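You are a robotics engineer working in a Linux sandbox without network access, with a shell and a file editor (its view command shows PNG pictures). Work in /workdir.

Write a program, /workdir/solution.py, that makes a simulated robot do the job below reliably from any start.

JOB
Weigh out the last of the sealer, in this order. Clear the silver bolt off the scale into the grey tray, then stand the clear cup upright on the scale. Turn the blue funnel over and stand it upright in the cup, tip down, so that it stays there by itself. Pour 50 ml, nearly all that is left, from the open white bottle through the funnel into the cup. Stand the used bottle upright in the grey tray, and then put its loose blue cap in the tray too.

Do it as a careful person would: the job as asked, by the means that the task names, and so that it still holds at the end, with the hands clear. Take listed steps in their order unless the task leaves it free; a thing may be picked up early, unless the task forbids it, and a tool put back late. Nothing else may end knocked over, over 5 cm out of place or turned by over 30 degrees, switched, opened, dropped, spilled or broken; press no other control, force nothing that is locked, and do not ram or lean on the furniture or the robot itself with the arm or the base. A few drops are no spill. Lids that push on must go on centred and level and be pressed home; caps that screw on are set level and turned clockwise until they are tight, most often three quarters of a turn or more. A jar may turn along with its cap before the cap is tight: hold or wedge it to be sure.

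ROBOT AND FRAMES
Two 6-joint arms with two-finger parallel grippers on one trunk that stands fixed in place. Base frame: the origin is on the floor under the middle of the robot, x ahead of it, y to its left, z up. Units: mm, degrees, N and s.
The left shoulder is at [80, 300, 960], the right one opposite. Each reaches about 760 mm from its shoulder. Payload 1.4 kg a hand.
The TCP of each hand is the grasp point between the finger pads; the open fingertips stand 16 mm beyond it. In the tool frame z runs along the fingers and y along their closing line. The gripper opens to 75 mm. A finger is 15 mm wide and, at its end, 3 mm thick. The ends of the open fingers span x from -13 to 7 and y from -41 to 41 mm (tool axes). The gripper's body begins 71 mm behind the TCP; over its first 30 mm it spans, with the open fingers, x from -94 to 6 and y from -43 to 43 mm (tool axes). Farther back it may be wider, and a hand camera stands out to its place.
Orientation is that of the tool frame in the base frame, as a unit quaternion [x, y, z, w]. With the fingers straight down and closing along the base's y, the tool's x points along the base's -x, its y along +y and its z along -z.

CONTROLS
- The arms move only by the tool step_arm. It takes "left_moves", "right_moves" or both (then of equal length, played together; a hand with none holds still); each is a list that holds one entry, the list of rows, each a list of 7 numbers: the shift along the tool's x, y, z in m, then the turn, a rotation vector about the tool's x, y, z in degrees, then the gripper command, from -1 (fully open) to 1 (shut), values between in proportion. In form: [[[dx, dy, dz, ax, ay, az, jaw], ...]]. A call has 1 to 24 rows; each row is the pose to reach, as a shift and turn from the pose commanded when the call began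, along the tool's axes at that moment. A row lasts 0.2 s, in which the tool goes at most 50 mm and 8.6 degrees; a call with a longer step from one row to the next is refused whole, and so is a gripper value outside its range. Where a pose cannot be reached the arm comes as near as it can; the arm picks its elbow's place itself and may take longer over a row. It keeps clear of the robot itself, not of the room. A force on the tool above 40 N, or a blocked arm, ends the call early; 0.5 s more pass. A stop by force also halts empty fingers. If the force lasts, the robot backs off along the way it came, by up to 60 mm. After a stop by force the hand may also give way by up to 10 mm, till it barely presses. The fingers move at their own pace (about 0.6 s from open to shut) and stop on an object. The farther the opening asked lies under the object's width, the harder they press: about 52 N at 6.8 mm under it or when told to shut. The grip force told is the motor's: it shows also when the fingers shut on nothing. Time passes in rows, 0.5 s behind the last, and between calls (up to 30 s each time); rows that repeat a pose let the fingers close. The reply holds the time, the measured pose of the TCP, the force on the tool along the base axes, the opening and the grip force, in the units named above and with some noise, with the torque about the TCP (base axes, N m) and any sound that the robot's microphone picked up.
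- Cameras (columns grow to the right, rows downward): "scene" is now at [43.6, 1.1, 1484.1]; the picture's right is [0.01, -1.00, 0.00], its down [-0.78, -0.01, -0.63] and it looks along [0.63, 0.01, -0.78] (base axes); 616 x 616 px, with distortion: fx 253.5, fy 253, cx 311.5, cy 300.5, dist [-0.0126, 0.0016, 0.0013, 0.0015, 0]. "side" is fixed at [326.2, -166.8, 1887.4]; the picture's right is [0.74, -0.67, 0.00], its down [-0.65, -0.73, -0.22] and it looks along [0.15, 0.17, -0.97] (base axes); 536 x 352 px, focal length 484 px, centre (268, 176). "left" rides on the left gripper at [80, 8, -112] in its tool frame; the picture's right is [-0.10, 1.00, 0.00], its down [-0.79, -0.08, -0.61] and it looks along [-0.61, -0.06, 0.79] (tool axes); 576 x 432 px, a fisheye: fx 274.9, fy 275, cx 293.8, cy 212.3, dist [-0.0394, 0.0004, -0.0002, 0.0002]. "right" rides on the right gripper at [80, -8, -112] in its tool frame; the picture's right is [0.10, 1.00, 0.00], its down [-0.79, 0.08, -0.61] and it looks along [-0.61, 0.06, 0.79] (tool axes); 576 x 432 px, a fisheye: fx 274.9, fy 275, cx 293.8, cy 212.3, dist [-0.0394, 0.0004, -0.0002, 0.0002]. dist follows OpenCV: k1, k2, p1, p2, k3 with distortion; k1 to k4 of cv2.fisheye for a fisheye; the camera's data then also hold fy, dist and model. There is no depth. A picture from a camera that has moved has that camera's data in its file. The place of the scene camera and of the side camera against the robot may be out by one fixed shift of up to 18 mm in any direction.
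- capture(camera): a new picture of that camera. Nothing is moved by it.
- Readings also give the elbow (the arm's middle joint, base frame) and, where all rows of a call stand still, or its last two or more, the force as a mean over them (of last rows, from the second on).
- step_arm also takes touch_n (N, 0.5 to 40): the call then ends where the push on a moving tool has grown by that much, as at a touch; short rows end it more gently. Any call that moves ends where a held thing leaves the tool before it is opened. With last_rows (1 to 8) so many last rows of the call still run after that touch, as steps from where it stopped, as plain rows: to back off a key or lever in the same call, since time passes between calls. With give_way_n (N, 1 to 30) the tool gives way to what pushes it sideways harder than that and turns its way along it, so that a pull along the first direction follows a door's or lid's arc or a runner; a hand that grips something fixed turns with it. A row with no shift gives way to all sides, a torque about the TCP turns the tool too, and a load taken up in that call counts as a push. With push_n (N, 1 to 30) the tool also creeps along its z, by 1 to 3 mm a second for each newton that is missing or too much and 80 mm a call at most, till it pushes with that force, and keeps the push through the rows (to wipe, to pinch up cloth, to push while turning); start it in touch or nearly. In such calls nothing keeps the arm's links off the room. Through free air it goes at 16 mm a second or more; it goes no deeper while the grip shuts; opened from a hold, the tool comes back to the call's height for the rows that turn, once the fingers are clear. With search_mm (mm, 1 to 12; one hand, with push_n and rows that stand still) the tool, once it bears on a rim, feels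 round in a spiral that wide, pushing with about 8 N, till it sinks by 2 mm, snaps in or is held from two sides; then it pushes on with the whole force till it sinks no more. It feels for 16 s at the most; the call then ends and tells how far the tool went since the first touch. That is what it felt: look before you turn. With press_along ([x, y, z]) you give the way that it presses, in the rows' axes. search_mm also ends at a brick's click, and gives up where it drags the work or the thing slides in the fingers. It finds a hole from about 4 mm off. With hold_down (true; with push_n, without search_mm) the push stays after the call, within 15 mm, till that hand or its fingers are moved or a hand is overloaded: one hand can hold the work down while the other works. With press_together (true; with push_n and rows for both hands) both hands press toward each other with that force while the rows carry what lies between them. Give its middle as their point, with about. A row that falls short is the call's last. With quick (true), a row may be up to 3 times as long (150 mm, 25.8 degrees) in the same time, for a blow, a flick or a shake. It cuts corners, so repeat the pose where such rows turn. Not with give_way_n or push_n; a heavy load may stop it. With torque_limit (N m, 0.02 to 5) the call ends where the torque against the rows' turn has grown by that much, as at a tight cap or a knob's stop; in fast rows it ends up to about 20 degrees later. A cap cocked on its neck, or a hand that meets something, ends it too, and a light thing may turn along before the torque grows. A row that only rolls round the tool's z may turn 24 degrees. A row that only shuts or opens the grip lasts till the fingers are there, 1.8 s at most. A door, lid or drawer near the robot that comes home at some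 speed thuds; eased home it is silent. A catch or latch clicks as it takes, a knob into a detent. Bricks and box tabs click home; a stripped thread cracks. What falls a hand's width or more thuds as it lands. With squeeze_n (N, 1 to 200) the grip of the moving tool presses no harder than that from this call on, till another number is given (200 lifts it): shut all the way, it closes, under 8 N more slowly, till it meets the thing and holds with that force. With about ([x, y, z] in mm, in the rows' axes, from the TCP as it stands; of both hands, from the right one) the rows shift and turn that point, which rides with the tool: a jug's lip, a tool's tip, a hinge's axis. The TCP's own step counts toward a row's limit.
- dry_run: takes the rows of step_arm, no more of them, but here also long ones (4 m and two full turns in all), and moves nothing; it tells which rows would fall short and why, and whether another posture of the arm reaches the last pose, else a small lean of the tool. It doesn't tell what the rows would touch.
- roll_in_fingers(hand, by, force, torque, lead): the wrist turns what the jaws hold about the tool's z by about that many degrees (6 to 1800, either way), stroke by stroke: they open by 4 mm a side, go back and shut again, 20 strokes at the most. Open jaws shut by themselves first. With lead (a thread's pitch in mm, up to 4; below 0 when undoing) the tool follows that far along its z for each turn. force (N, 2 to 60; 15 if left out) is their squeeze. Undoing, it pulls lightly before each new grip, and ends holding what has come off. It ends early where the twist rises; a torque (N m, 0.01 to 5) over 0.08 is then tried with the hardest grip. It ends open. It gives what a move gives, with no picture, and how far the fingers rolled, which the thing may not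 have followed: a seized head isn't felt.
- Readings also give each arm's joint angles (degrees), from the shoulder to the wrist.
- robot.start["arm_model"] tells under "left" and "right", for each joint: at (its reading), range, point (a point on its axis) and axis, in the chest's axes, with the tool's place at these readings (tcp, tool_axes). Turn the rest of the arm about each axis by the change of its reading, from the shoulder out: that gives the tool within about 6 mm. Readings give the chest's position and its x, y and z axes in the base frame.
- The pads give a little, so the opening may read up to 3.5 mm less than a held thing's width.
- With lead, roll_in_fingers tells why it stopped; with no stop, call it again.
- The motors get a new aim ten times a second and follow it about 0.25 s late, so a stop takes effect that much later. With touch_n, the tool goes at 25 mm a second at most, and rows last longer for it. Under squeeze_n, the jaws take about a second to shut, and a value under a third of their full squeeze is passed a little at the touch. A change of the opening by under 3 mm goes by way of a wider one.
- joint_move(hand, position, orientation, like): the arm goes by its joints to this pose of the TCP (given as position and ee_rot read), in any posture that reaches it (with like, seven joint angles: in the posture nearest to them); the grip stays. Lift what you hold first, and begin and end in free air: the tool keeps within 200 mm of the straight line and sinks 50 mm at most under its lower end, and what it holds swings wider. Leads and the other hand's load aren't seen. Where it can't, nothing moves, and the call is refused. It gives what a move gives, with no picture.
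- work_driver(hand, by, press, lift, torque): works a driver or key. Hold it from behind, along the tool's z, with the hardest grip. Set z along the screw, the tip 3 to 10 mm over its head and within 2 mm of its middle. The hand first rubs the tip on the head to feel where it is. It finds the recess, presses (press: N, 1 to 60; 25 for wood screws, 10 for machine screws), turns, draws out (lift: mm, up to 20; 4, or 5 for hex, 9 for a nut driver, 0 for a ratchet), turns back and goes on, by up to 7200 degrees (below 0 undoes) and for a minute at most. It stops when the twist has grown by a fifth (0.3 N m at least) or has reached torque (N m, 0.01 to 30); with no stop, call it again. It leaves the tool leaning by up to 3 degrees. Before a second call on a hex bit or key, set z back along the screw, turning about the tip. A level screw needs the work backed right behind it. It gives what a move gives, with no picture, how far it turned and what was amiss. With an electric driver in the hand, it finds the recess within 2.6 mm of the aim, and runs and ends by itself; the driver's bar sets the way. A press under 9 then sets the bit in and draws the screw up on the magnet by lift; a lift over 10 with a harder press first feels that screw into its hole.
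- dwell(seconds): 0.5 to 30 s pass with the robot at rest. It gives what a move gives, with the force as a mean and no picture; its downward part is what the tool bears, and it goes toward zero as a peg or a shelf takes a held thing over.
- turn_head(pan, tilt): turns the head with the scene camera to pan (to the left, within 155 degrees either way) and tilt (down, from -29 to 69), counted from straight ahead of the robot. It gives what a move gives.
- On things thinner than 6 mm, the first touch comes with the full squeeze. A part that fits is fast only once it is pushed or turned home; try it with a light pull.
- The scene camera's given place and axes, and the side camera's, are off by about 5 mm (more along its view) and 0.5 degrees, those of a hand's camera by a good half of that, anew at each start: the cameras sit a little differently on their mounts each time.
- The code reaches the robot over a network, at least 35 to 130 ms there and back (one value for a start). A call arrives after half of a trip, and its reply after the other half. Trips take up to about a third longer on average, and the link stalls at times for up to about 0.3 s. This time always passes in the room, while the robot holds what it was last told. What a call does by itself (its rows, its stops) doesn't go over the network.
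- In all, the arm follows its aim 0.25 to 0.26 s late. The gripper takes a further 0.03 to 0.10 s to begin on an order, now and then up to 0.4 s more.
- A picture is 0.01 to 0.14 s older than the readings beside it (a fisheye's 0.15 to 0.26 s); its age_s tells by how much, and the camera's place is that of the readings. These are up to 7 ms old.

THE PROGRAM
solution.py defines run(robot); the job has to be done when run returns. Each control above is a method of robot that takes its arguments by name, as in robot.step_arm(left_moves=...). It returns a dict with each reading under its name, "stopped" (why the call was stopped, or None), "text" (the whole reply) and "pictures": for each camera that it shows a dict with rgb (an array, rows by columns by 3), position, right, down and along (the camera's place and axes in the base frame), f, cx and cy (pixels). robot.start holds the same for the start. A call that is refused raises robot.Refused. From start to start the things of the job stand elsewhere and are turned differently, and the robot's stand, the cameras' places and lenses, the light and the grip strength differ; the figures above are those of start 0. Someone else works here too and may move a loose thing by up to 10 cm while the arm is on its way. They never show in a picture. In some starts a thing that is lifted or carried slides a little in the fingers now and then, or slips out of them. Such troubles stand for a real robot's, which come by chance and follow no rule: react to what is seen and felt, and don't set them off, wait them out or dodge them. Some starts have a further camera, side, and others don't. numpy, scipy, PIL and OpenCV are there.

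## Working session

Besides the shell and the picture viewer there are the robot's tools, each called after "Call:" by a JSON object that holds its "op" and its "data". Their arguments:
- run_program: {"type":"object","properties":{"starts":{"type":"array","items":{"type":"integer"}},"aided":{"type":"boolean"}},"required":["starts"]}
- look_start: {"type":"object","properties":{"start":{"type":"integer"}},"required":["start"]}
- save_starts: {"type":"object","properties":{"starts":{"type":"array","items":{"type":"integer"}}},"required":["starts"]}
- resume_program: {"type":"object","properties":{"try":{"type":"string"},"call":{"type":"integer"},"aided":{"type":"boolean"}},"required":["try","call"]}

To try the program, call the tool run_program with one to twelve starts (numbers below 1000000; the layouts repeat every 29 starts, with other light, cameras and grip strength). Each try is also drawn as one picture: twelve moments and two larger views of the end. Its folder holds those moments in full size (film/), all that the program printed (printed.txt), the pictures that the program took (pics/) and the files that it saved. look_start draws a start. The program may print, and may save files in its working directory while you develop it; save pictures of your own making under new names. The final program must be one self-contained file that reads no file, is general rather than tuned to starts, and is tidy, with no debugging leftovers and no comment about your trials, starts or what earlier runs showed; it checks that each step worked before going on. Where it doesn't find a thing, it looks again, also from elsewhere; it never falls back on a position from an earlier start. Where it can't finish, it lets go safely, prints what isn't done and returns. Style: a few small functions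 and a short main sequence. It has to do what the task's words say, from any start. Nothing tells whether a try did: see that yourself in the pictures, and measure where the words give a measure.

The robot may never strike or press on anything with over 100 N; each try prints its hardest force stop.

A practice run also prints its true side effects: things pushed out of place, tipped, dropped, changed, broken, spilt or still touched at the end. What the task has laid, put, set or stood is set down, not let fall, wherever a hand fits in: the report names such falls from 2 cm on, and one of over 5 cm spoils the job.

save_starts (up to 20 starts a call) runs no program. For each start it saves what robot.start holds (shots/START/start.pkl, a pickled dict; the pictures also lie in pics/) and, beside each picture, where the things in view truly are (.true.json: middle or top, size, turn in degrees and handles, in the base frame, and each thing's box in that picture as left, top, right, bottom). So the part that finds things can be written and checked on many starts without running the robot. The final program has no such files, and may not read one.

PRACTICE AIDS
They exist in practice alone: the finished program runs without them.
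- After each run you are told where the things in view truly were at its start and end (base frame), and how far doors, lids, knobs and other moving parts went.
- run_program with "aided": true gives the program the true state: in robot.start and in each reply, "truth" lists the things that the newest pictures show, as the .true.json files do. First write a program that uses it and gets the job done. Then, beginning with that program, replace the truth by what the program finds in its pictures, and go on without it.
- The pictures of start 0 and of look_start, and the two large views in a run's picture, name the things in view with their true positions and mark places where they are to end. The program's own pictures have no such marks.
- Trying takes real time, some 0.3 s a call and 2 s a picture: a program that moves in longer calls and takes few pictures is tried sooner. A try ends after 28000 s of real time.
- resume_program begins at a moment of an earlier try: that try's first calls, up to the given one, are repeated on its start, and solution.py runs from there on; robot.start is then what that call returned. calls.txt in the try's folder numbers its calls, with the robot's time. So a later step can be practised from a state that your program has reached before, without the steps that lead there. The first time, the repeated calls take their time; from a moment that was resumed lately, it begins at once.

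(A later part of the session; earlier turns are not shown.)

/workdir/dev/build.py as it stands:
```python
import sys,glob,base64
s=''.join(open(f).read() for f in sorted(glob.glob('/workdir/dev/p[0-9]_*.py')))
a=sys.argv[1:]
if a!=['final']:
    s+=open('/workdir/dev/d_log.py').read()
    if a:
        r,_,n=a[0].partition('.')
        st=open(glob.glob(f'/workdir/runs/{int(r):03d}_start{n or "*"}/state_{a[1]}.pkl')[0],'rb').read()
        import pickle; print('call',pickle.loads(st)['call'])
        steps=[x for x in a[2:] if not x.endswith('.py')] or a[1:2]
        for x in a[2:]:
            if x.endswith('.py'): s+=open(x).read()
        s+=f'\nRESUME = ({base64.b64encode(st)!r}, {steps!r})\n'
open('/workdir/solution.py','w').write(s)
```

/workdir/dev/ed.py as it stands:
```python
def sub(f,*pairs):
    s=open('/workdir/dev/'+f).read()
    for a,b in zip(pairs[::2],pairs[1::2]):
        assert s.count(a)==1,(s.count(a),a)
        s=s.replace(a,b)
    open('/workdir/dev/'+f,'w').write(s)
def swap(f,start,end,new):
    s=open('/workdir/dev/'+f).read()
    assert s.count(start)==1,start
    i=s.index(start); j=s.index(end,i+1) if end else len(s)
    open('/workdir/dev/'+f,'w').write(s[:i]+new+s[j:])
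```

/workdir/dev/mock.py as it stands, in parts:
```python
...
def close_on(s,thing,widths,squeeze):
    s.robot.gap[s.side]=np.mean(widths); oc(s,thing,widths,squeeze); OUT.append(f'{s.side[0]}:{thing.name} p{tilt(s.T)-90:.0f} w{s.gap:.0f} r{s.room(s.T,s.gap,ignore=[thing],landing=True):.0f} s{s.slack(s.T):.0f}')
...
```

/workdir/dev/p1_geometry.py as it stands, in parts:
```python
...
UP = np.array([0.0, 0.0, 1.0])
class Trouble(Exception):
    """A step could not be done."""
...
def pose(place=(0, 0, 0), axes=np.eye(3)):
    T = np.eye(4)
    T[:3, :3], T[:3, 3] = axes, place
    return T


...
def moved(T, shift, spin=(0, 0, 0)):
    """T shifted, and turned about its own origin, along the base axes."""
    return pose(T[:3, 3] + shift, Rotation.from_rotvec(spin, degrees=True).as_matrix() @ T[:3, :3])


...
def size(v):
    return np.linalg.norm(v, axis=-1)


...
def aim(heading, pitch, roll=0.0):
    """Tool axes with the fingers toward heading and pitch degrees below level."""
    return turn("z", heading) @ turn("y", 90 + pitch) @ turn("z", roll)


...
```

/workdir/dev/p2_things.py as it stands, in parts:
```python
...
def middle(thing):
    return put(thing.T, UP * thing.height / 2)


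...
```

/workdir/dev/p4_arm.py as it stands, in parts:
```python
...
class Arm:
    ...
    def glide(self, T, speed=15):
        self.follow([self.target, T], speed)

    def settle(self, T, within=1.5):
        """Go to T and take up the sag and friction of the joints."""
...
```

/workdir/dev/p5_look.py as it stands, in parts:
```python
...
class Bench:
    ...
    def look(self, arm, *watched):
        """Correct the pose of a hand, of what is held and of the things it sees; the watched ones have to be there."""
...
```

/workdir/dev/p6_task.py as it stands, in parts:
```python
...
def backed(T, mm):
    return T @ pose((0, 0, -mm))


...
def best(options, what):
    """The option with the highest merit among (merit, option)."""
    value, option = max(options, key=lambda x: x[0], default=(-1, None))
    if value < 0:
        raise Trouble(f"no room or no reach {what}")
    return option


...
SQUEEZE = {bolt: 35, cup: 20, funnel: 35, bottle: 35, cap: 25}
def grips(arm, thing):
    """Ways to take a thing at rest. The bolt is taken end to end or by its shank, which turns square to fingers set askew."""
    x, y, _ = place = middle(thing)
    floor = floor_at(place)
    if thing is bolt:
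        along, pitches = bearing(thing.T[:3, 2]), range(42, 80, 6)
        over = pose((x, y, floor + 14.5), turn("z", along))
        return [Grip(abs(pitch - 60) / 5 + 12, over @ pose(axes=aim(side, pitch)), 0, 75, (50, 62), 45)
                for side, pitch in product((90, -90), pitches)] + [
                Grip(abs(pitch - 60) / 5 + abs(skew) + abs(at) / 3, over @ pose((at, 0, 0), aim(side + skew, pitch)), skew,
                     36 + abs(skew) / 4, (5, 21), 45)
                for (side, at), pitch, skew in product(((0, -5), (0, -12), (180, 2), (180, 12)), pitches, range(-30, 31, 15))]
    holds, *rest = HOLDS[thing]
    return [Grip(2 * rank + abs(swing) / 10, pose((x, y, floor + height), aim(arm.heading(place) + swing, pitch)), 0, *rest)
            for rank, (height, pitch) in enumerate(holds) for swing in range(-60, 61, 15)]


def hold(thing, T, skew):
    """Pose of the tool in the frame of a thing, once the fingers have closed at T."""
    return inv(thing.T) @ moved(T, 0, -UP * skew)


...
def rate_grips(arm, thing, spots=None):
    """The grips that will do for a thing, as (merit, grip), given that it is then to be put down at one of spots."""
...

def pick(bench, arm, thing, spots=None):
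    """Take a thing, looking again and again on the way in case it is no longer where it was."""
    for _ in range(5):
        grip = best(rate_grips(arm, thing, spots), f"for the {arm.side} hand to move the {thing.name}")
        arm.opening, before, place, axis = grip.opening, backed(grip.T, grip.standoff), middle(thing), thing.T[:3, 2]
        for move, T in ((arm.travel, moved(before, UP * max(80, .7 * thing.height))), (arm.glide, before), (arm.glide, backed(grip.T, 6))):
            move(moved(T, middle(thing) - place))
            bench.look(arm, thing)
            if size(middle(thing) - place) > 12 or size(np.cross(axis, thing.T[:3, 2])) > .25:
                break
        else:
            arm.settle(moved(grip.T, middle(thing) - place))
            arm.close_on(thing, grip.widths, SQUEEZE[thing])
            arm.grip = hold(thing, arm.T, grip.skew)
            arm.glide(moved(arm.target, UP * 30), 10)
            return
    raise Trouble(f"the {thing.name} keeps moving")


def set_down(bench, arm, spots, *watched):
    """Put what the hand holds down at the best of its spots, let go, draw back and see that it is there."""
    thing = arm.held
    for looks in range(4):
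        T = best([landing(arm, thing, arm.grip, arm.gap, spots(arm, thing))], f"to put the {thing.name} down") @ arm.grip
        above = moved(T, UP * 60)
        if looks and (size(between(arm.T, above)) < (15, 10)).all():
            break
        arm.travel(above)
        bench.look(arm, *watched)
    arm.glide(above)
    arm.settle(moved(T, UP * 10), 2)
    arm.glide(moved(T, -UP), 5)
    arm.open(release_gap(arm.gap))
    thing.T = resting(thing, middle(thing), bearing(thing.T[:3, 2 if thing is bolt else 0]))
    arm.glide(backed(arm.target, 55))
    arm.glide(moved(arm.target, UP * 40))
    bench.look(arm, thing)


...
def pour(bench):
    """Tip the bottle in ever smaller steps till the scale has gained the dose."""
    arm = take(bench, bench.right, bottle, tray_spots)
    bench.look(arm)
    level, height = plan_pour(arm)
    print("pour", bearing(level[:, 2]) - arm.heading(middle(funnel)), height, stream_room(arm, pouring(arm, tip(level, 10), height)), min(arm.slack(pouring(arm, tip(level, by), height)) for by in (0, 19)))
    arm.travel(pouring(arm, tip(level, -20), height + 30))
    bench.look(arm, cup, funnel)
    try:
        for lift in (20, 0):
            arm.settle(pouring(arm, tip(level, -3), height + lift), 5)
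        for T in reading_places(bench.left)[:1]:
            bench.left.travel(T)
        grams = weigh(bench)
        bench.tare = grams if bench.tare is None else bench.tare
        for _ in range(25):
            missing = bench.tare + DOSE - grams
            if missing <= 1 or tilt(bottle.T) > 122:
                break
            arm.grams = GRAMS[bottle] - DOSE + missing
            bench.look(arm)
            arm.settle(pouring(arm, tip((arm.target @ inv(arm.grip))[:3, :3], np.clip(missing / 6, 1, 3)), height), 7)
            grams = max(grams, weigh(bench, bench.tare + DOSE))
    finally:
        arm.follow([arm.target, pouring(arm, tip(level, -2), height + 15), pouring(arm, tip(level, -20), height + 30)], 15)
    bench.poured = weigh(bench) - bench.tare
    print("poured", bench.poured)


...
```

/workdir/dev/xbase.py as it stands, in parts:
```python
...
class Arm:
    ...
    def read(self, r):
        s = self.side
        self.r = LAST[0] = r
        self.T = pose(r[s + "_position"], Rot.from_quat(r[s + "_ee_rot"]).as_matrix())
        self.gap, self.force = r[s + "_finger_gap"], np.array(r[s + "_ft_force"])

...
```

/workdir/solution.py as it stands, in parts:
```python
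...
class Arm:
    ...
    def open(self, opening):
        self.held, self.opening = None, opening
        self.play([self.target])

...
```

View /workdir/dev/a.png

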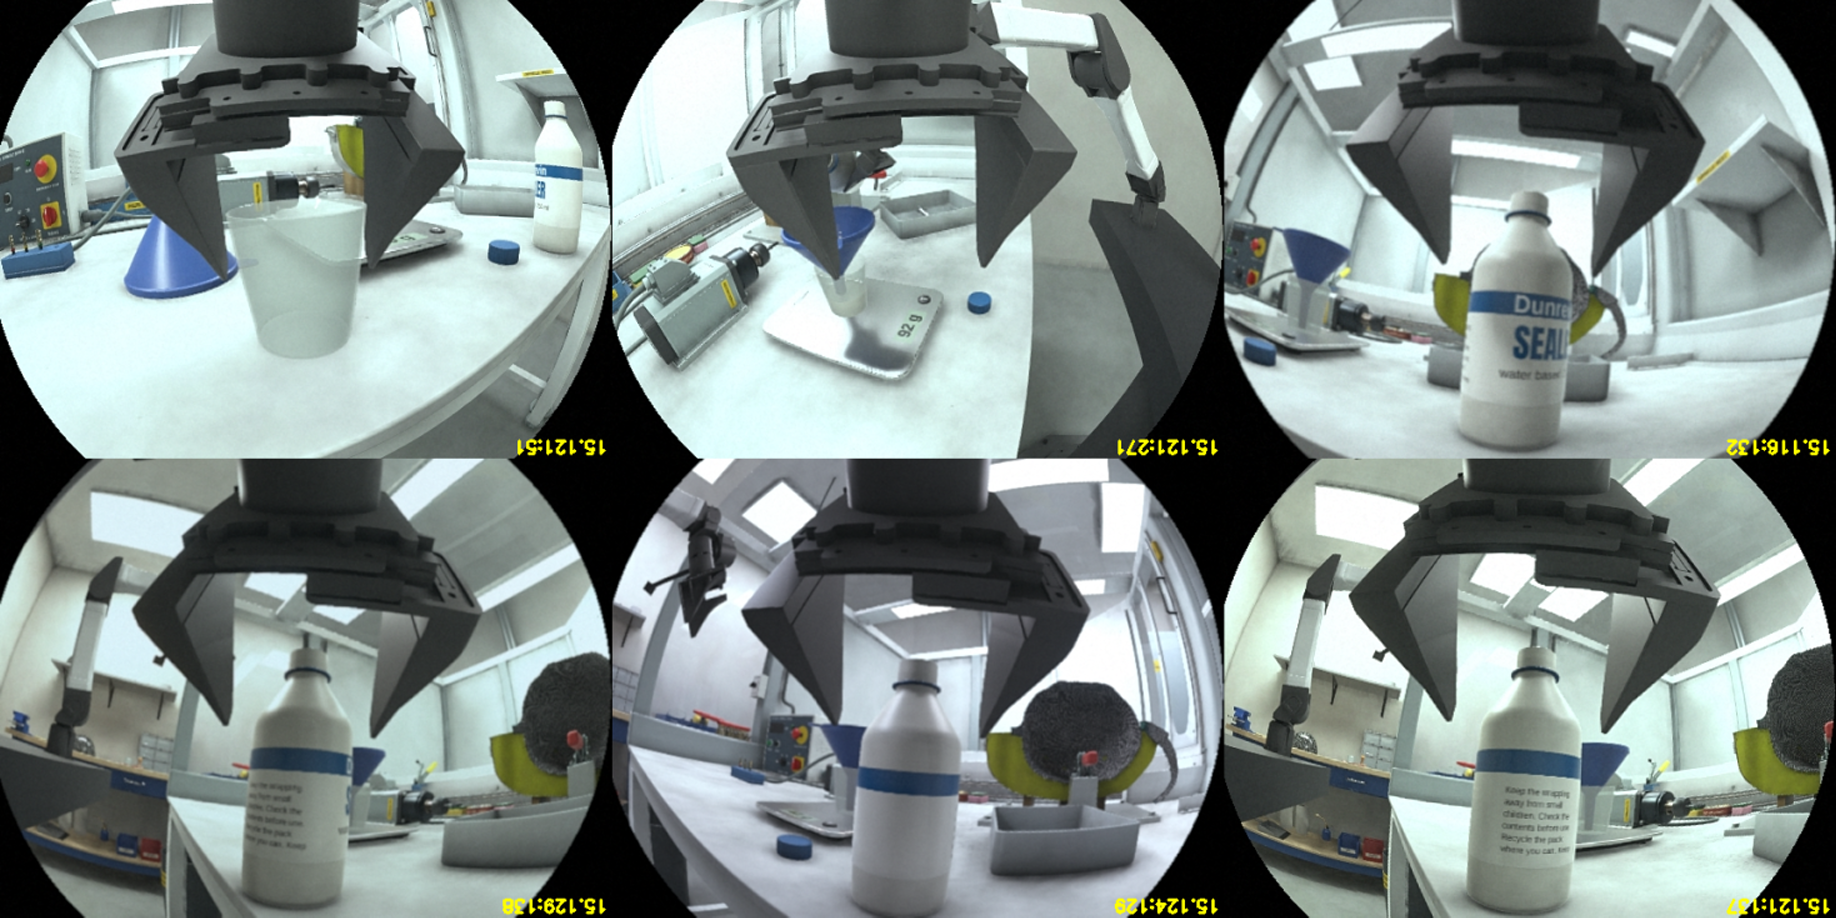

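```bash
cd /workdir/dev; for d in ../runs/015_start*; do echo -n "${d: -3} "; grep "\] read" $d/trace.txt | awk '{n++; if($4<.74||$5<.008)b++; if(min==""||$4<min)min=$4; if(mm==""||$5<mm)mm=$5; s=s" "$3} END{print n,"bad",b+0,"minfit",min,"minmargin",mm,":",s}' | cut -c1-220; done
python3 - <<'E'
from ed import *
swap('p6_task.py','def pick(bench','def set_down','''def approach(bench, arm, thing, grip):
    """Bring the open fingers round a thing, looking again and again on the way. Tell whether it stayed where it was."""
    arm.opening, before, place, axis = grip.opening, backed(grip.T, grip.standoff), middle(thing), thing.T[:3, 2]
    above, around = moved(before, UP * max(80, .7 * thing.height)), backed(grip.T, 6)
    for move, T in ((arm.travel, above), (arm.glide, before), (arm.glide, around)):
        move(moved(T, middle(thing) - place))
        bench.look(arm, thing)
        if size(middle(thing) - place) > 12 or size(np.cross(axis, thing.T[:3, 2])) > .25:
            if T is around:
                arm.glide(before)
            return False
    arm.settle(moved(grip.T, middle(thing) - place))
    return True


def pick(bench, arm, thing, spots=None):
    for _ in range(5):
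        grip = best(rate_grips(arm, thing, spots), f"for the {arm.side} hand to move the {thing.name}")
        if approach(bench, arm, thing, grip):
            arm.close_on(thing, grip.widths, SQUEEZE[thing])
            arm.grip = hold(thing, arm.T, grip.skew)
            arm.glide(moved(arm.target, UP * 30), 10)
            return
    raise Trouble(f"the {thing.name} keeps moving")


''')
sub('p6_task.py','over @ pose(axes=aim(side, pitch)), 0, 75','over @ pose((0, -5 * np.sign(side), 0), aim(side, pitch)), 0, 75','floor + 14.5','floor + 15','if missing <= 1 or','if missing <= 0 or')
E
export OMP_NUM_THREADS=1
(timeout 500 python3 mock.py "[9,1]" > o1 2>&1 &  timeout 500 python3 mock.py "[13,21]" > o2 2>&1; wait); cat o1 o2 | cut -c1-200
```

```text
116 41 bad 1 minfit 0.766 minmargin 0.003 :  42 42 42 42 42 42 42 42 42 44 46 43 49 51 50 50 50 57 67 72 73 73 73 77 80 80 80 84 88 88 88 89 90 90 90 91 91 91 92 92 92
117 38 bad 0 minfit 0.891 minmargin 0.017 :  42 42 42 42 42 42 42 42 42 47 54 56 58 57 57 57 65 74 78 79 80 81 81 81 81 81 81 86 88 88 88 90 90 90 92 93 93 93
121 35 bad 0 minfit 0.882 minmargin 0.021 :  42 42 42 42 42 42 42 42 42 45 51 55 57 57 57 62 70 73 73 73 79 83 83 83 85 86 86 86 88 90 91 92 92 92 92
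122 38 bad 0 minfit 0.835 minmargin 0.01 :  42 42 42 42 42 42 42 42 42 45 49 51 52 52 52 60 69 73 74 74 74 79 83 85 85 85 87 87 87 90 90 90 91 91 91 91 91 91
123 41 bad 0 minfit 0.87 minmargin 0.012 :  42 42 42 42 42 42 42 42 42 43 46 48 49 50 49 49 49 56 64 68 70 72 73 73 73 77 79 79 79 84 88 89 89 89 90 90 90 92 92 92 92
124 37 bad 0 minfit 0.826 minmargin 0.017 :  42 42 42 42 42 42 42 42 42 44 48 51 53 52 52 52 61 71 73 73 73 80 83 83 83 87 89 89 89 90 90 90 91 92 92 92 92
125 41 bad 0 minfit 0.855 minmargin 0.014 :  42 42 42 42 42 42 42 42 42 45 49 52 52 53 53 53 58 65 68 69 72 73 73 73 78 81 82 82 82 85 88 88 88 90 90 90 91 92 92 92 92
127 42 bad 0 minfit 0.835 minmargin 0.01 :  42 42 42 42 42 42 42 42 42 44 47 48 50 50 50 58 67 72 74 75 75 75 79 83 84 84 84 86 88 88 88 89 89 89 90 90 90 91 92 92 92 92
129 36 bad 0 minfit 0.889 minmargin 0.025 :  42 42 42 42 42 42 42 42 42 45 51 53 55 55 55 63 71 74 74 74 79 85 85 85 86 87 87 87 89 90 90 90 92 93 93 93
131 41 bad 0 minfit 0.88 minmargin 0.011 :  42 42 42 42 42 42 42 42 42 42 45 47 48 48 48 57 68 71 72 73 73 73 77 82 82 82 85 87 87 87 89 90 90 90 90 90 90 92 92 92 92
132 47 bad 0 minfit 0.874 minmargin 0.016 :  42 42 42 42 42 42 42 42 42 45 49 51 52 53 53 54 54 54 61 69 72 73 74 75 76 77 77 77 81 84 84 84 86 87 87 87 88 89 89 89 90 90 90 92 93 93 93
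135 40 bad 0 minfit 0.86 minmargin 0.009 :  42 42 42 42 42 42 42 42 42 42 42 42 55 66 70 72 73 73 73 78 81 82 82 82 85 86 86 86 88 88 88 90 90 90 91 91 91 92 92 92
9 l:bolt p54 w13 r17 s14 -> r13 s53; r:bolt p42 w56 r18 s41 -> r4 s57[ 11. -26.]; l:cup p55 w61 r51 s42 -> r42 s40; l:funnel p40 w12 r60 s63 r:funnel p12 w7 r23 s48 -> r22 s47; -> r25 s43; r:bottle p1
1 r:bolt p54 w56 r17 s29 -> r12 s36[ 27. -28.]13 tray-f2; l:cup p55 w61 r51 s45 -> r42 s28; l:funnel p40 w12 r60 s64 r:funnel p12 w7 r24 s47 -> r23 s47; -> r25 s50; r:bottle p17 w64 r27 s21 pour 60 60
13 r:bolt p48 w56 r16 s18 -> r6 s47[24. 27.]6 tray-f1; l:cup p55 w61 r51 s42 -> r42 s40; l:funnel p40 w12 r60 s63 r:funnel p12 w7 r23 s48 -> r22 s47; -> r25 s43; r:bottle p17 w64 r29 s18 pour 80 55 39
21 l:bolt p48 w56 r16 s14 -> r12 s63; r:bolt p54 w13 r17 s18 -> r7 s41[-2. 27.]7 tray-f2,12 tray-f1,14 tray-load; l:cup p55 w61 r51 s42 -> r42 s40; l:funnel p40 w12 r60 s63 r:funnel p12 w7 r23 s48 -> 
```

```bash
cd /workdir/dev; python3 build.py; python3 -c "import ast;ast.parse(open('/workdir/solution.py').read())"
```

```text
(no output)
```

Call:
{"op": "run_program", "data": {"starts": [125,137,138,139,141,143,144,154,146,158,147,163], "aided": true}}

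```text
start 125: the program ran to its end; ended at 526 s after 381 calls; force stops 0; side effects: none; picture: runs/016_start125/film.png
truly, at the start (base frame, mm): bolt middle [633.0, 158.0, 827.0], turned -157.0 degrees; scrap tray middle [611.0, -277.0, 822.0], turned 94.0 degrees; mixing cup middle [410.0, 230.0, 835.0], turned -90.0 degrees; kitchen scale pan top [588.0, 100.0, 818.0], turned -90.0 degrees; funnel middle [550.0, 290.0, 862.0], turned -90.0 degrees; laminate sealer bottle middle [460.0, -193.0, 884.0], turned 6.0 degrees; lid middle [410.0, 20.0, 808.0], turned -90.0 degrees; kitchen scale tare button middle [484.0, 45.0, 819.0], slid to -0.0 (shut 0.0, open 2.0); kitchen scale middle [570.0, 100.0, 809.0], turned -90.0 degrees; toggle clamp lever middle [729.0, -247.0, 917.0], turned to -0.0 degrees (shut 0.0, open 62.0); thick router burr middle [650.0, 515.0, 833.0], turned -90.0 degrees; burr stand middle [650.0, 530.0, 815.0], turned -90.0 degrees; slim router burr middle [650.0, 545.0, 833.0], turned -90.0 degrees; medium router burr middle [650.0, 575.0, 833.0], turned -90.0 degrees
truly, at the end (base frame, mm): bolt middle [590.0, -306.0, 813.0], turned 89.0 degrees; scrap tray middle [612.0, -282.0, 822.0], turned 94.0 degrees; mixing cup middle [573.0, 84.0, 853.0], turned -102.0 degrees; kitchen scale pan top [588.0, 100.0, 818.0], turned -90.0 degrees; funnel middle [567.0, 94.0, 884.0], turned 133.0 degrees; laminate sealer bottle middle [583.0, -232.0, 888.0], turned -2.0 degrees; lid middle [638.0, -318.0, 812.0], turned -104.0 degrees; kitchen scale tare button middle [484.0, 45.0, 819.0], slid to -0.0 (shut 0.0, open 2.0); toggle clamp lever middle [729.0, -247.0, 917.0], turned to -0.0 degrees (shut 0.0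, open 62.0); kitchen scale middle [570.0, 100.0, 809.0], turned -90.0 degrees; thick router burr middle [650.0, 515.0, 833.0], turned -90.0 degrees
truly, parts that move: kitchen scale tare button slides from 0 (shut) to 2 (open) mm: -0 at the start, -0 to -0 on the way, -0 at the end; toggle clamp lever turns from 0 (shut) to 62 (open) degrees: -0 at the start, -0 to -0 on the way, -0 at the end; toggle clamp arm turns from -1 (shut) to 100 (open) degrees: 0 at the start, 0 to 0 on the way, 0 at the end
[329] poured 51
[381] end cpu 136

start 137: the program ran to its end; ended at 134 s after 107 calls; force stops 0; side effects: none; picture: runs/016_start137/film.png
truly, at the start (base frame, mm): bolt middle [667.0, 96.0, 827.0], turned 72.0 degrees; scrap tray middle [621.0, -249.0, 822.0], turned 101.0 degrees; mixing cup middle [410.0, 230.0, 835.0], turned -90.0 degrees; kitchen scale pan top [588.0, 100.0, 818.0], turned -90.0 degrees; funnel middle [550.0, 290.0, 862.0], turned -90.0 degrees; laminate sealer bottle middle [398.0, -171.0, 884.0], turned -4.0 degrees; lid middle [410.0, 20.0, 808.0], turned -90.0 degrees; kitchen scale tare button middle [484.0, 45.0, 819.0], slid to -0.0 (shut 0.0, open 2.0); toggle clamp lever middle [729.0, -247.0, 917.0], turned to -0.0 degrees (shut 0.0, open 62.0); kitchen scale middle [570.0, 100.0, 809.0], turned -90.0 degrees; thick router burr middle [650.0, 515.0, 833.0], turned -90.0 degrees; burr stand middle [650.0, 530.0, 815.0], turned -90.0 degrees; slim router burr middle [650.0, 545.0, 833.0], turned -90.0 degrees; medium router burr middle [650.0, 575.0, 833.0], turned -90.0 degrees; carbon offcut middle [815.0, -429.0, 911.0], turned -90.0 degrees
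truly, at the end (base frame, mm): bolt middle [667.0, 96.0, 827.0], turned 72.0 degrees; scrap tray middle [621.0, -249.0, 822.0], turned 101.0 degrees; mixing cup middle [410.0, 230.0, 835.0], turned -90.0 degrees; kitchen scale pan top [588.0, 100.0, 818.0], turned -90.0 degrees; funnel middle [550.0, 290.0, 862.0], turned -90.0 degrees; laminate sealer bottle middle [398.0, -171.0, 884.0], turned -4.0 degrees; lid middle [410.0, 20.0, 808.0], turned -90.0 degrees; kitchen scale tare button middle [484.0, 45.0, 819.0], slid to -0.0 (shut 0.0, open 2.0); toggle clamp lever middle [729.0, -247.0, 917.0], turned to -0.0 degrees (shut 0.0, open 62.0); kitchen scale middle [570.0, 100.0, 809.0], turned -90.0 degrees; thick router burr middle [650.0, 515.0, 833.0], turned -90.0 degrees
truly, parts that move: kitchen scale tare button slides from 0 (shut) to 2 (open) mm: -0 at the start, -0 to -0 on the way, -0 at the end; toggle clamp lever turns from 0 (shut) to 62 (open) degrees: -0 at the start, -0 to -0 on the way, -0 at the end
[31] Trouble: not found: bottle
[64] Trouble: not found: bottle
[97] Trouble: not found: bottle
[107] Not done: clear the bolt into the tray
[107] Not done: stand the cup on the scale
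[107] Not done: stand the funnel in the cup
[107] Not done: pour 50 ml
[107] Not done: stand the bottle in the tray
[107] Not done: put the cap in the tray
[107] end cpu 41

start 138: the program ran to its end; ended at 480 s after 332 calls; force stops 0; side effects: none; picture: runs/016_start138/film.png
truly, at the start (base frame, mm): bolt middle [601.0, 85.0, 827.0], turned -151.0 degrees; scrap tray middle [619.0, -204.0, 822.0], turned 97.0 degrees; mixing cup middle [410.0, 180.0, 835.0], turned -90.0 degrees; kitchen scale pan top [588.0, 50.0, 818.0], turned -90.0 degrees; funnel middle [550.0, 240.0, 862.0], turned -90.0 degrees; laminate sealer bottle middle [469.0, -223.0, 884.0], turned -117.0 degrees; lid middle [410.0, -30.0, 808.0], turned -90.0 degrees; thick router burr middle [650.0, 465.0, 833.0], turned -90.0 degrees; kitchen scale middle [570.0, 50.0, 809.0], turned -90.0 degrees; burr stand middle [650.0, 480.0, 815.0], turned -90.0 degrees; kitchen scale tare button middle [484.0, -5.0, 819.0], slid to -0.0 (shut 0.0, open 2.0); slim router burr middle [650.0, 495.0, 833.0], turned -90.0 degrees; medium router burr middle [650.0, 525.0, 833.0], turned -90.0 degrees; spindle tool middle [790.0, 141.0, 867.0], turned 0.0 degrees; toggle clamp lever middle [729.0, -297.0, 917.0], turned to -0.0 degrees (shut 0.0, open 62.0)
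truly, at the end (base frame, mm): bolt middle [643.0, -185.0, 813.0], turned -143.0 degrees; scrap tray middle [618.0, -205.0, 822.0], turned 97.0 degrees; mixing cup middle [578.0, 39.0, 853.0], turned -99.0 degrees; kitchen scale pan top [588.0, 50.0, 818.0], turned -90.0 degrees; funnel middle [573.0, 51.0, 884.0], turned 127.0 degrees; laminate sealer bottle middle [608.0, -260.0, 888.0], turned -135.0 degrees; lid middle [584.0, -160.0, 812.0], turned -114.0 degrees; thick router burr middle [650.0, 465.0, 833.0], turned -90.0 degrees; toggle clamp lever middle [729.0, -297.0, 917.0], turned to -0.0 degrees (shut 0.0, open 62.0); slim router burr middle [650.0, 495.0, 833.0], turned -90.0 degrees; burr stand middle [650.0, 480.0, 815.0], turned -90.0 degrees; kitchen scale tare button middle [484.0, -5.0, 819.0], slid to -0.0 (shut 0.0, open 2.0); kitchen scale middle [570.0, 50.0, 809.0], turned -90.0 degrees; medium router burr middle [650.0, 525.0, 833.0], turned -90.0 degrees
truly, parts that move: kitchen scale tare button slides from 0 (shut) to 2 (open) mm: -0 at the start, -0 to -0 on the way, -0 at the end; toggle clamp lever turns from 0 (shut) to 62 (open) degrees: -0 at the start, -0 to -0 on the way, -0 at the end; toggle clamp arm turns from -1 (shut) to 100 (open) degrees: 0 at the start, 0 to 0 on the way, 0 at the end
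[278] poured 50
[332] end cpu 109

start 139: the program ran to its end; ended at 482 s after 348 calls; force stops 0; side effects: none; picture: runs/016_start139/film.png
truly, at the start (base frame, mm): bolt middle [583.0, 21.0, 827.0], turned -64.0 degrees; scrap tray middle [564.0, -273.0, 822.0], turned -126.0 degrees; mixing cup middle [360.0, 130.0, 835.0], turned -90.0 degrees; kitchen scale pan top [538.0, 0.0, 818.0], turned -90.0 degrees; funnel middle [500.0, 190.0, 862.0], turned -90.0 degrees; laminate sealer bottle middle [371.0, -164.0, 884.0], turned 122.0 degrees; lid middle [360.0, -80.0, 808.0], turned -90.0 degrees; burr stand middle [600.0, 430.0, 815.0], turned -90.0 degrees; kitchen scale tare button middle [434.0, -55.0, 819.0], slid to -0.0 (shut 0.0, open 2.0); toggle clamp lever middle [679.0, -347.0, 917.0], turned to -0.0 degrees (shut 0.0, open 62.0); kitchen scale middle [520.0, 0.0, 809.0], turned -90.0 degrees; spindle tool middle [740.0, 91.0, 867.0], turned 0.0 degrees; black router burr middle [740.0, -69.0, 850.0], turned 0.0 degrees; toggle clamp arm middle [818.0, -347.0, 916.0], turned to 0.0 degrees (shut -1.0, open 100.0); collet nut middle [740.0, -42.0, 850.0], turned 0.0 degrees; carbon offcut middle [765.0, -529.0, 911.0], turned -90.0 degrees
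truly, at the end (base frame, mm): bolt middle [614.0, -281.0, 813.0], turned -122.0 degrees; scrap tray middle [563.0, -273.0, 822.0], turned -126.0 degrees; mixing cup middle [539.0, -3.0, 853.0], turned -93.0 degrees; kitchen scale pan top [538.0, 0.0, 818.0], turned -90.0 degrees; funnel middle [538.0, 12.0, 884.0], turned 107.0 degrees; laminate sealer bottle middle [568.0, -227.0, 888.0], turned 80.0 degrees; lid middle [533.0, -314.0, 812.0], turned -67.0 degrees; thick router burr middle [600.0, 415.0, 833.0], turned -90.0 degrees; toggle clamp lever middle [679.0, -347.0, 917.0], turned to -0.0 degrees (shut 0.0, open 62.0); slim router burr middle [600.0, 445.0, 833.0], turned -90.0 degrees; kitchen scale tare button middle [434.0, -55.0, 819.0], slid to -0.0 (shut 0.0, open 2.0); burr stand middle [600.0, 430.0, 815.0], turned -90.0 degrees; medium router burr middle [600.0, 475.0, 833.0], turned -90.0 degrees
truly, parts that move: kitchen scale tare button slides from 0 (shut) to 2 (open) mm: -0 at the start, -0 to -0 on the way, -0 at the end; toggle clamp lever turns from 0 (shut) to 62 (open) degrees: -0 at the start, -0 to -0 on the way, -0 at the end; toggle clamp arm turns from -1 (shut) to 100 (open) degrees: 0 at the start, 0 to 0 on the way, 0 at the end
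[296] poured 50
[348] end cpu 118

start 141: the program ran to its end; ended at 532 s after 378 calls; force stops 0; side effects: none; picture: runs/016_start141/film.png
truly, at the start (base frame, mm): bolt middle [545.0, 32.0, 827.0], turned -89.0 degrees; scrap tray middle [566.0, -387.0, 822.0], turned 133.0 degrees; mixing cup middle [410.0, 130.0, 835.0], turned -90.0 degrees; kitchen scale pan top [588.0, 0.0, 818.0], turned -90.0 degrees; funnel middle [550.0, 190.0, 862.0], turned -90.0 degrees; laminate sealer bottle middle [383.0, -174.0, 884.0], turned -49.0 degrees; lid middle [410.0, -80.0, 808.0], turned -90.0 degrees; kitchen scale tare button middle [484.0, -55.0, 819.0], slid to -0.0 (shut 0.0, open 2.0); burr stand middle [650.0, 430.0, 815.0], turned -90.0 degrees; slim router burr middle [650.0, 445.0, 833.0], turned -90.0 degrees; medium router burr middle [650.0, 475.0, 833.0], turned -90.0 degrees; toggle clamp lever middle [729.0, -347.0, 917.0], turned to -0.0 degrees (shut 0.0, open 62.0); kitchen scale middle [570.0, 0.0, 809.0], turned -90.0 degrees; spindle tool middle [790.0, 91.0, 867.0], turned 0.0 degrees
truly, at the end (base frame, mm): bolt middle [601.0, -370.0, 813.0], turned -58.0 degrees; scrap tray middle [560.0, -386.0, 822.0], turned 135.0 degrees; mixing cup middle [586.0, -5.0, 853.0], turned -94.0 degrees; kitchen scale pan top [588.0, 0.0, 818.0], turned -90.0 degrees; funnel middle [585.0, 9.0, 884.0], turned 106.0 degrees; laminate sealer bottle middle [568.0, -439.0, 888.0], turned -98.0 degrees; lid middle [524.0, -348.0, 812.0], turned -171.0 degrees; thick router burr middle [650.0, 415.0, 833.0], turned -90.0 degrees; kitchen scale tare button middle [484.0, -55.0, 819.0], slid to -0.0 (shut 0.0, open 2.0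); slim router burr middle [650.0, 445.0, 833.0], turned -90.0 degrees; burr stand middle [650.0, 430.0, 815.0], turned -90.0 degrees; medium router burr middle [650.0, 475.0, 833.0], turned -90.0 degrees; toggle clamp lever middle [729.0, -347.0, 917.0], turned to -0.0 degrees (shut 0.0, open 62.0)
truly, parts that move: kitchen scale tare button slides from 0 (shut) to 2 (open) mm: -0 at the start, -0 to -0 on the way, -0 at the end; toggle clamp lever turns from 0 (shut) to 62 (open) degrees: -0 at the start, -0 to -0 on the way, -0 at the end; toggle clamp arm turns from -1 (shut) to 100 (open) degrees: 0 at the start, 0 to 0 on the way, 0 at the end
[313] poured 50
[378] end cpu 140

start 143: the program ran to its end; ended at 527 s after 355 calls; force stops 0; side effects: none; picture: runs/016_start143/film.png
truly, at the start (base frame, mm): bolt middle [527.0, -21.0, 827.0], turned 12.0 degrees; scrap tray middle [541.0, -357.0, 822.0], turned -157.0 degrees; mixing cup middle [360.0, 130.0, 835.0], turned -90.0 degrees; kitchen scale pan top [538.0, 0.0, 818.0], turned -90.0 degrees; funnel middle [500.0, 190.0, 862.0], turned -90.0 degrees; laminate sealer bottle middle [426.0, -165.0, 884.0], turned 115.0 degrees; lid middle [360.0, -80.0, 808.0], turned -90.0 degrees; thick router burr middle [600.0, 415.0, 833.0], turned -90.0 degrees; burr stand middle [600.0, 430.0, 815.0], turned -90.0 degrees; kitchen scale tare button middle [434.0, -55.0, 819.0], slid to -0.0 (shut 0.0, open 2.0); toggle clamp lever middle [679.0, -347.0, 917.0], turned to -0.0 degrees (shut 0.0, open 62.0); kitchen scale middle [520.0, 0.0, 809.0], turned -90.0 degrees; spindle tool middle [740.0, 91.0, 867.0], turned 0.0 degrees; black router burr middle [740.0, -69.0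, 850.0], turned 0.0 degrees; toggle clamp arm middle [818.0, -347.0, 916.0], turned to 0.0 degrees (shut -1.0, open 100.0); collet nut middle [740.0, -42.0, 850.0], turned 0.0 degrees
truly, at the end (base frame, mm): bolt middle [574.0, -390.0, 813.0], turned 3.0 degrees; scrap tray middle [541.0, -359.0, 822.0], turned -157.0 degrees; mixing cup middle [542.0, -3.0, 853.0], turned -93.0 degrees; kitchen scale pan top [538.0, 0.0, 818.0], turned -90.0 degrees; funnel middle [544.0, 9.0, 884.0], turned 96.0 degrees; laminate sealer bottle middle [563.0, -339.0, 888.0], turned 78.0 degrees; lid middle [506.0, -376.0, 812.0], turned -106.0 degrees; thick router burr middle [600.0, 415.0, 833.0], turned -90.0 degrees; toggle clamp lever middle [679.0, -347.0, 917.0], turned to -0.0 degrees (shut 0.0, open 62.0); burr stand middle [600.0, 430.0, 815.0], turned -90.0 degrees; kitchen scale tare button middle [434.0, -55.0, 819.0], slid to -0.0 (shut 0.0, open 2.0)
truly, parts that move: kitchen scale tare button slides from 0 (shut) to 2 (open) mm: -0 at the start, -0 to -0 on the way, -0 at the end; toggle clamp lever turns from 0 (shut) to 62 (open) degrees: -0 at the start, -0 to -0 on the way, -0 at the end; toggle clamp arm turns from -1 (shut) to 100 (open) degrees: 0 at the start, 0 to 0 on the way, 0 at the end
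[307] poured 51
[355] end cpu 134

start 144: the program ran to its end; ended at 672 s after 493 calls; force stops 0; side effects: none; picture: runs/016_start144/film.png
truly, at the start (base frame, mm): bolt middle [633.0, 60.0, 827.0], turned -57.0 degrees; scrap tray middle [596.0, -323.0, 822.0], turned 63.0 degrees; mixing cup middle [410.0, 180.0, 835.0], turned -90.0 degrees; kitchen scale pan top [588.0, 50.0, 818.0], turned -90.0 degrees; funnel middle [550.0, 240.0, 862.0], turned -90.0 degrees; laminate sealer bottle middle [413.0, -258.0, 884.0], turned -166.0 degrees; lid middle [410.0, -30.0, 808.0], turned -90.0 degrees; toggle clamp lever middle [729.0, -297.0, 917.0], turned to -0.0 degrees (shut 0.0, open 62.0); thick router burr middle [650.0, 465.0, 833.0], turned -90.0 degrees; kitchen scale tare button middle [484.0, -5.0, 819.0], slid to -0.0 (shut 0.0, open 2.0); kitchen scale middle [570.0, 50.0, 809.0], turned -90.0 degrees; burr stand middle [650.0, 480.0, 815.0], turned -90.0 degrees; medium router burr middle [650.0, 525.0, 833.0], turned -90.0 degrees; toggle clamp arm middle [868.0, -297.0, 916.0], turned to 0.0 degrees (shut -1.0, open 100.0); carbon offcut middle [815.0, -479.0, 911.0], turned -90.0 degrees; black router burr middle [790.0, -19.0, 850.0], turned 0.0 degrees
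truly, at the end (base frame, mm): bolt middle [555.0, -342.0, 812.0], turned 49.0 degrees; scrap tray middle [597.0, -323.0, 822.0], turned 63.0 degrees; mixing cup middle [577.0, 41.0, 853.0], turned -100.0 degrees; kitchen scale pan top [588.0, 50.0, 818.0], turned -90.0 degrees; funnel middle [564.0, 50.0, 884.0], turned 124.0 degrees; laminate sealer bottle middle [603.0, -380.0, 888.0], turned 138.0 degrees; lid middle [600.0, -285.0, 812.0], turned 177.0 degrees; toggle clamp lever middle [729.0, -297.0, 917.0], turned to -0.0 degrees (shut 0.0, open 62.0); thick router burr middle [650.0, 465.0, 833.0], turned -90.0 degrees; slim router burr middle [650.0, 495.0, 833.0], turned -90.0 degrees; burr stand middle [650.0, 480.0, 815.0], turned -90.0 degrees; kitchen scale tare button middle [484.0, -5.0, 819.0], slid to -0.0 (shut 0.0, open 2.0); medium router burr middle [650.0, 525.0, 833.0], turned -90.0 degrees
truly, parts that move: toggle clamp lever turns from 0 (shut) to 62 (open) degrees: -0 at the start, -0 to -0 on the way, -0 at the end; kitchen scale tare button slides from 0 (shut) to 2 (open) mm: -0 at the start, -0 to -0 on the way, -0 at the end; toggle clamp arm turns from -1 (shut) to 100 (open) degrees: 0 at the start, 0 to 0 on the way, 0 at the end
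[356] poured 50
[397] Trouble: the right hand missed the cap
[422] STOP stopped in row 1 (right hand): the held thing left the tool; the commanded pose is now the measured one
[422] Trouble: the right arm stopped: stopped in row 1 (right hand): the held thing left the tool; the commanded pose is now the measured one
[448] STOP stopped in row 1 (right hand): the held thing left the tool; the commanded pose is now the measured one
[448] Trouble: the right arm stopped: stopped in row 1 (right hand): the held thing left the tool; the commanded pose is now the measured one
[493] end cpu 164

start 154: the program ran to its end; ended at 497 s after 356 calls; force stops 0; side effects: none; picture: runs/016_start154/film.png
truly, at the start (base frame, mm): bolt middle [633.0, 158.0, 827.0], turned -157.0 degrees; scrap tray middle [611.0, -277.0, 822.0], turned 94.0 degrees; mixing cup middle [410.0, 230.0, 835.0], turned -90.0 degrees; kitchen scale pan top [588.0, 100.0, 818.0], turned -90.0 degrees; funnel middle [550.0, 290.0, 862.0], turned -90.0 degrees; laminate sealer bottle middle [460.0, -193.0, 884.0], turned 6.0 degrees; lid middle [410.0, 20.0, 808.0], turned -90.0 degrees; kitchen scale tare button middle [484.0, 45.0, 819.0], slid to -0.0 (shut 0.0, open 2.0); kitchen scale middle [570.0, 100.0, 809.0], turned -90.0 degrees; toggle clamp lever middle [729.0, -247.0, 917.0], turned to -0.0 degrees (shut 0.0, open 62.0); thick router burr middle [650.0, 515.0, 833.0], turned -90.0 degrees; burr stand middle [650.0, 530.0, 815.0], turned -90.0 degrees; slim router burr middle [650.0, 545.0, 833.0], turned -90.0 degrees; medium router burr middle [650.0, 575.0, 833.0], turned -90.0 degrees
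truly, at the end (base frame, mm): bolt middle [588.0, -307.0, 813.0], turned 89.0 degrees; scrap tray middle [610.0, -278.0, 822.0], turned 94.0 degrees; mixing cup middle [569.0, 84.0, 853.0], turned -101.0 degrees; kitchen scale pan top [588.0, 100.0, 818.0], turned -90.0 degrees; funnel middle [562.0, 97.0, 884.0], turned 133.0 degrees; laminate sealer bottle middle [639.0, -312.0, 888.0], turned 1.0 degrees; lid middle [580.0, -231.0, 812.0], turned -125.0 degrees; kitchen scale tare button middle [484.0, 45.0, 819.0], slid to -0.0 (shut 0.0, open 2.0); kitchen scale middle [570.0, 100.0, 809.0], turned -90.0 degrees; toggle clamp lever middle [729.0, -247.0, 917.0], turned to -0.0 degrees (shut 0.0, open 62.0); thick router burr middle [650.0, 515.0, 833.0], turned -90.0 degrees
truly, parts that move: kitchen scale tare button slides from 0 (shut) to 2 (open) mm: -0 at the start, -0 to -0 on the way, -0 at the end; toggle clamp lever turns from 0 (shut) to 62 (open) degrees: -0 at the start, -0 to -0 on the way, -0 at the end; toggle clamp arm turns from -1 (shut) to 100 (open) degrees: 0 at the start, 0 to 0 on the way, 0 at the end
[304] poured 50
[356] end cpu 118

start 146: the program ran to its end; ended at 473 s after 337 calls; force stops 0; side effects: none; picture: runs/016_start146/film.png
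truly, at the start (base frame, mm): bolt middle [523.0, 47.0, 827.0], turned -81.0 degrees; scrap tray middle [589.0, -175.0, 822.0], turned -94.0 degrees; mixing cup middle [410.0, 180.0, 835.0], turned -90.0 degrees; kitchen scale pan top [588.0, 50.0, 818.0], turned -90.0 degrees; funnel middle [550.0, 240.0, 862.0], turned -90.0 degrees; laminate sealer bottle middle [367.0, -230.0, 884.0], turned -23.0 degrees; lid middle [410.0, -30.0, 808.0], turned -90.0 degrees; toggle clamp lever middle [729.0, -297.0, 917.0], turned to -0.0 degrees (shut 0.0, open 62.0); kitchen scale tare button middle [484.0, -5.0, 819.0], slid to -0.0 (shut 0.0, open 2.0); kitchen scale middle [570.0, 50.0, 809.0], turned -90.0 degrees; burr stand middle [650.0, 480.0, 815.0], turned -90.0 degrees; slim router burr middle [650.0, 495.0, 833.0], turned -90.0 degrees; medium router burr middle [650.0, 525.0, 833.0], turned -90.0 degrees; toggle clamp arm middle [868.0, -297.0, 916.0], turned to 0.0 degrees (shut -1.0, open 100.0); carbon offcut middle [815.0, -479.0, 911.0], turned -90.0 degrees; black router burr middle [790.0, -19.0, 850.0], turned 0.0 degrees
truly, at the end (base frame, mm): bolt middle [559.0, -195.0, 813.0], turned -84.0 degrees; scrap tray middle [589.0, -174.0, 822.0], turned -94.0 degrees; mixing cup middle [577.0, 38.0, 853.0], turned -98.0 degrees; kitchen scale pan top [588.0, 50.0, 818.0], turned -90.0 degrees; funnel middle [574.0, 53.0, 884.0], turned 127.0 degrees; laminate sealer bottle middle [608.0, -231.0, 888.0], turned -74.0 degrees; lid middle [590.0, -135.0, 812.0], turned -111.0 degrees; toggle clamp lever middle [729.0, -297.0, 917.0], turned to -0.0 degrees (shut 0.0, open 62.0); thick router burr middle [650.0, 465.0, 833.0], turned -90.0 degrees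; slim router burr middle [650.0, 495.0, 833.0], turned -90.0 degrees; burr stand middle [650.0, 480.0, 815.0], turned -90.0 degrees; kitchen scale tare button middle [484.0, -5.0, 819.0], slid to -0.0 (shut 0.0, open 2.0)
truly, parts that move: toggle clamp lever turns from 0 (shut) to 62 (open) degrees: -0 at the start, -0 to -0 on the way, -0 at the end; kitchen scale tare button slides from 0 (shut) to 2 (open) mm: -0 at the start, -0 to -0 on the way, -0 at the end; toggle clamp arm turns from -1 (shut) to 100 (open) degrees: 0 at the start, 0 to 0 on the way, 0 at the end
[277] poured 50
[337] end cpu 121

start 158: the program ran to its end; ended at 536 s after 380 calls; force stops 0; side effects: none; picture: runs/016_start158/film.png
truly, at the start (base frame, mm): bolt middle [583.0, 60.0, 827.0], turned -50.0 degrees; scrap tray middle [591.0, -228.0, 822.0], turned 93.0 degrees; mixing cup middle [410.0, 230.0, 835.0], turned -90.0 degrees; kitchen scale pan top [588.0, 100.0, 818.0], turned -90.0 degrees; funnel middle [550.0, 290.0, 862.0], turned -90.0 degrees; laminate sealer bottle middle [367.0, -123.0, 884.0], turned 74.0 degrees; lid middle [410.0, 20.0, 808.0], turned -90.0 degrees; kitchen scale tare button middle [484.0, 45.0, 819.0], slid to -0.0 (shut 0.0, open 2.0); toggle clamp lever middle [729.0, -247.0, 917.0], turned to -0.0 degrees (shut 0.0, open 62.0); kitchen scale middle [570.0, 100.0, 809.0], turned -90.0 degrees; thick router burr middle [650.0, 515.0, 833.0], turned -90.0 degrees; burr stand middle [650.0, 530.0, 815.0], turned -90.0 degrees; slim router burr middle [650.0, 545.0, 833.0], turned -90.0 degrees; medium router burr middle [650.0, 575.0, 833.0], turned -90.0 degrees; carbon offcut middle [815.0, -429.0,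 911.0], turned -90.0 degrees
truly, at the end (base frame, mm): bolt middle [560.0, -206.0, 813.0], turned -70.0 degrees; scrap tray middle [591.0, -228.0, 822.0], turned 93.0 degrees; mixing cup middle [569.0, 84.0, 853.0], turned -101.0 degrees; kitchen scale pan top [588.0, 100.0, 818.0], turned -90.0 degrees; funnel middle [566.0, 97.0, 884.0], turned 124.0 degrees; laminate sealer bottle middle [612.0, -174.0, 888.0], turned 27.0 degrees; lid middle [579.0, -266.0, 812.0], turned -159.0 degrees; kitchen scale tare button middle [484.0, 45.0, 819.0], slid to -0.0 (shut 0.0, open 2.0); kitchen scale middle [570.0, 100.0, 809.0], turned -90.0 degrees; thick router burr middle [650.0, 515.0, 833.0], turned -90.0 degrees; toggle clamp lever middle [729.0, -247.0, 917.0], turned to -0.0 degrees (shut 0.0, open 62.0)
truly, parts that move: kitchen scale tare button slides from 0 (shut) to 2 (open) mm: -0 at the start, -0 to -0 on the way, -0 at the end; toggle clamp lever turns from 0 (shut) to 62 (open) degrees: -0 at the start, -0 to -0 on the way, -0 at the end; toggle clamp arm turns from -1 (shut) to 100 (open) degrees: 0 at the start, 0 to 0 on the way, 0 at the end
[25] Trouble: the right hand missed the bolt
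[327] poured 50
[380] end cpu 139

start 147: the program ran to its end; ended at 505 s after 358 calls; force stops 0; side effects: none; picture: runs/016_start147/film.png
truly, at the start (base frame, mm): bolt middle [606.0, 85.0, 827.0], turned 62.0 degrees; scrap tray middle [662.0, -266.0, 822.0], turned -71.0 degrees; mixing cup middle [460.0, 180.0, 835.0], turned -90.0 degrees; kitchen scale pan top [638.0, 50.0, 818.0], turned -90.0 degrees; funnel middle [600.0, 240.0, 862.0], turned -90.0 degrees; laminate sealer bottle middle [418.0, -211.0, 884.0], turned -84.0 degrees; lid middle [460.0, -30.0, 808.0], turned -90.0 degrees; kitchen scale tare button middle [534.0, -5.0, 819.0], slid to -0.0 (shut 0.0, open 2.0); kitchen scale middle [620.0, 50.0, 809.0], turned -90.0 degrees; thick router burr middle [700.0, 465.0, 833.0], turned -90.0 degrees; burr stand middle [700.0, 480.0, 815.0], turned -90.0 degrees; slim router burr middle [700.0, 495.0, 833.0], turned -90.0 degrees; medium router burr middle [700.0, 525.0, 833.0], turned -90.0 degrees; toggle clamp lever middle [779.0, -297.0, 917.0], turned to -0.0 degrees (shut 0.0, open 62.0)
truly, at the end (base frame, mm): bolt middle [687.0, -255.0, 813.0], turned 1.0 degrees; scrap tray middle [660.0, -262.0, 822.0], turned -71.0 degrees; mixing cup middle [616.0, 30.0, 853.0], turned -99.0 degrees; kitchen scale pan top [638.0, 50.0, 818.0], turned -90.0 degrees; funnel middle [613.0, 42.0, 884.0], turned 125.0 degrees; laminate sealer bottle middle [648.0, -319.0, 888.0], turned -131.0 degrees; lid middle [604.0, -230.0, 812.0], turned -102.0 degrees
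truly, parts that move: kitchen scale tare button slides from 0 (shut) to 2 (open) mm: -0 at the start, -0 to -0 on the way, -0 at the end; toggle clamp lever turns from 0 (shut) to 62 (open) degrees: -0 at the start, -0 to -0 on the way, -0 at the end; toggle clamp arm turns from -1 (shut) to 100 (open) degrees: 0 at the start, 0 to 0 on the way, 0 at the end
[301] poured 50
[358] end cpu 116

start 163: the program ran to its end; ended at 532 s after 385 calls; force stops 0; side effects: none; picture: runs/016_start163/film.png
truly, at the start (base frame, mm): bolt middle [632.0, 130.0, 827.0], turned -42.0 degrees; scrap tray middle [619.0, -220.0, 822.0], turned 157.0 degrees; mixing cup middle [460.0, 230.0, 835.0], turned -90.0 degrees; kitchen scale pan top [638.0, 100.0, 818.0], turned -90.0 degrees; funnel middle [600.0, 290.0, 862.0], turned -90.0 degrees; laminate sealer bottle middle [430.0, -198.0, 884.0], turned -73.0 degrees; lid middle [460.0, 20.0, 808.0], turned -90.0 degrees; kitchen scale tare button middle [534.0, 45.0, 819.0], slid to -0.0 (shut 0.0, open 2.0); kitchen scale middle [620.0, 100.0, 809.0], turned -90.0 degrees; thick router burr middle [700.0, 515.0, 833.0], turned -90.0 degrees; toggle clamp lever middle [779.0, -247.0, 917.0], turned to -0.0 degrees (shut 0.0, open 62.0); burr stand middle [700.0, 530.0, 815.0], turned -90.0 degrees; slim router burr middle [700.0, 545.0, 833.0], turned -90.0 degrees; medium router burr middle [700.0, 575.0, 833.0], turned -90.0 degrees
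truly, at the end (base frame, mm): bolt middle [615.0, -232.0, 813.0], turned -130.0 degrees; scrap tray middle [622.0, -217.0, 822.0], turned 156.0 degrees; mixing cup middle [617.0, 84.0, 853.0], turned -102.0 degrees; kitchen scale pan top [638.0, 100.0, 818.0], turned -90.0 degrees; funnel middle [612.0, 96.0, 884.0], turned 127.0 degrees; laminate sealer bottle middle [661.0, -260.0, 888.0], turned -100.0 degrees; lid middle [570.0, -202.0, 812.0], turned -157.0 degrees; kitchen scale tare button middle [534.0, 45.0, 819.0], slid to -0.0 (shut 0.0, open 2.0)
truly, parts that move: kitchen scale tare button slides from 0 (shut) to 2 (open) mm: -0 at the start, -0 to -0 on the way, -0 at the end; toggle clamp lever turns from 0 (shut) to 62 (open) degrees: -0 at the start, -0 to -0 on the way, -0 at the end; toggle clamp arm turns from -1 (shut) to 100 (open) degrees: 0 at the start, 0 to 0 on the way, 0 at the end
[325] poured 51
[385] end cpu 127
```

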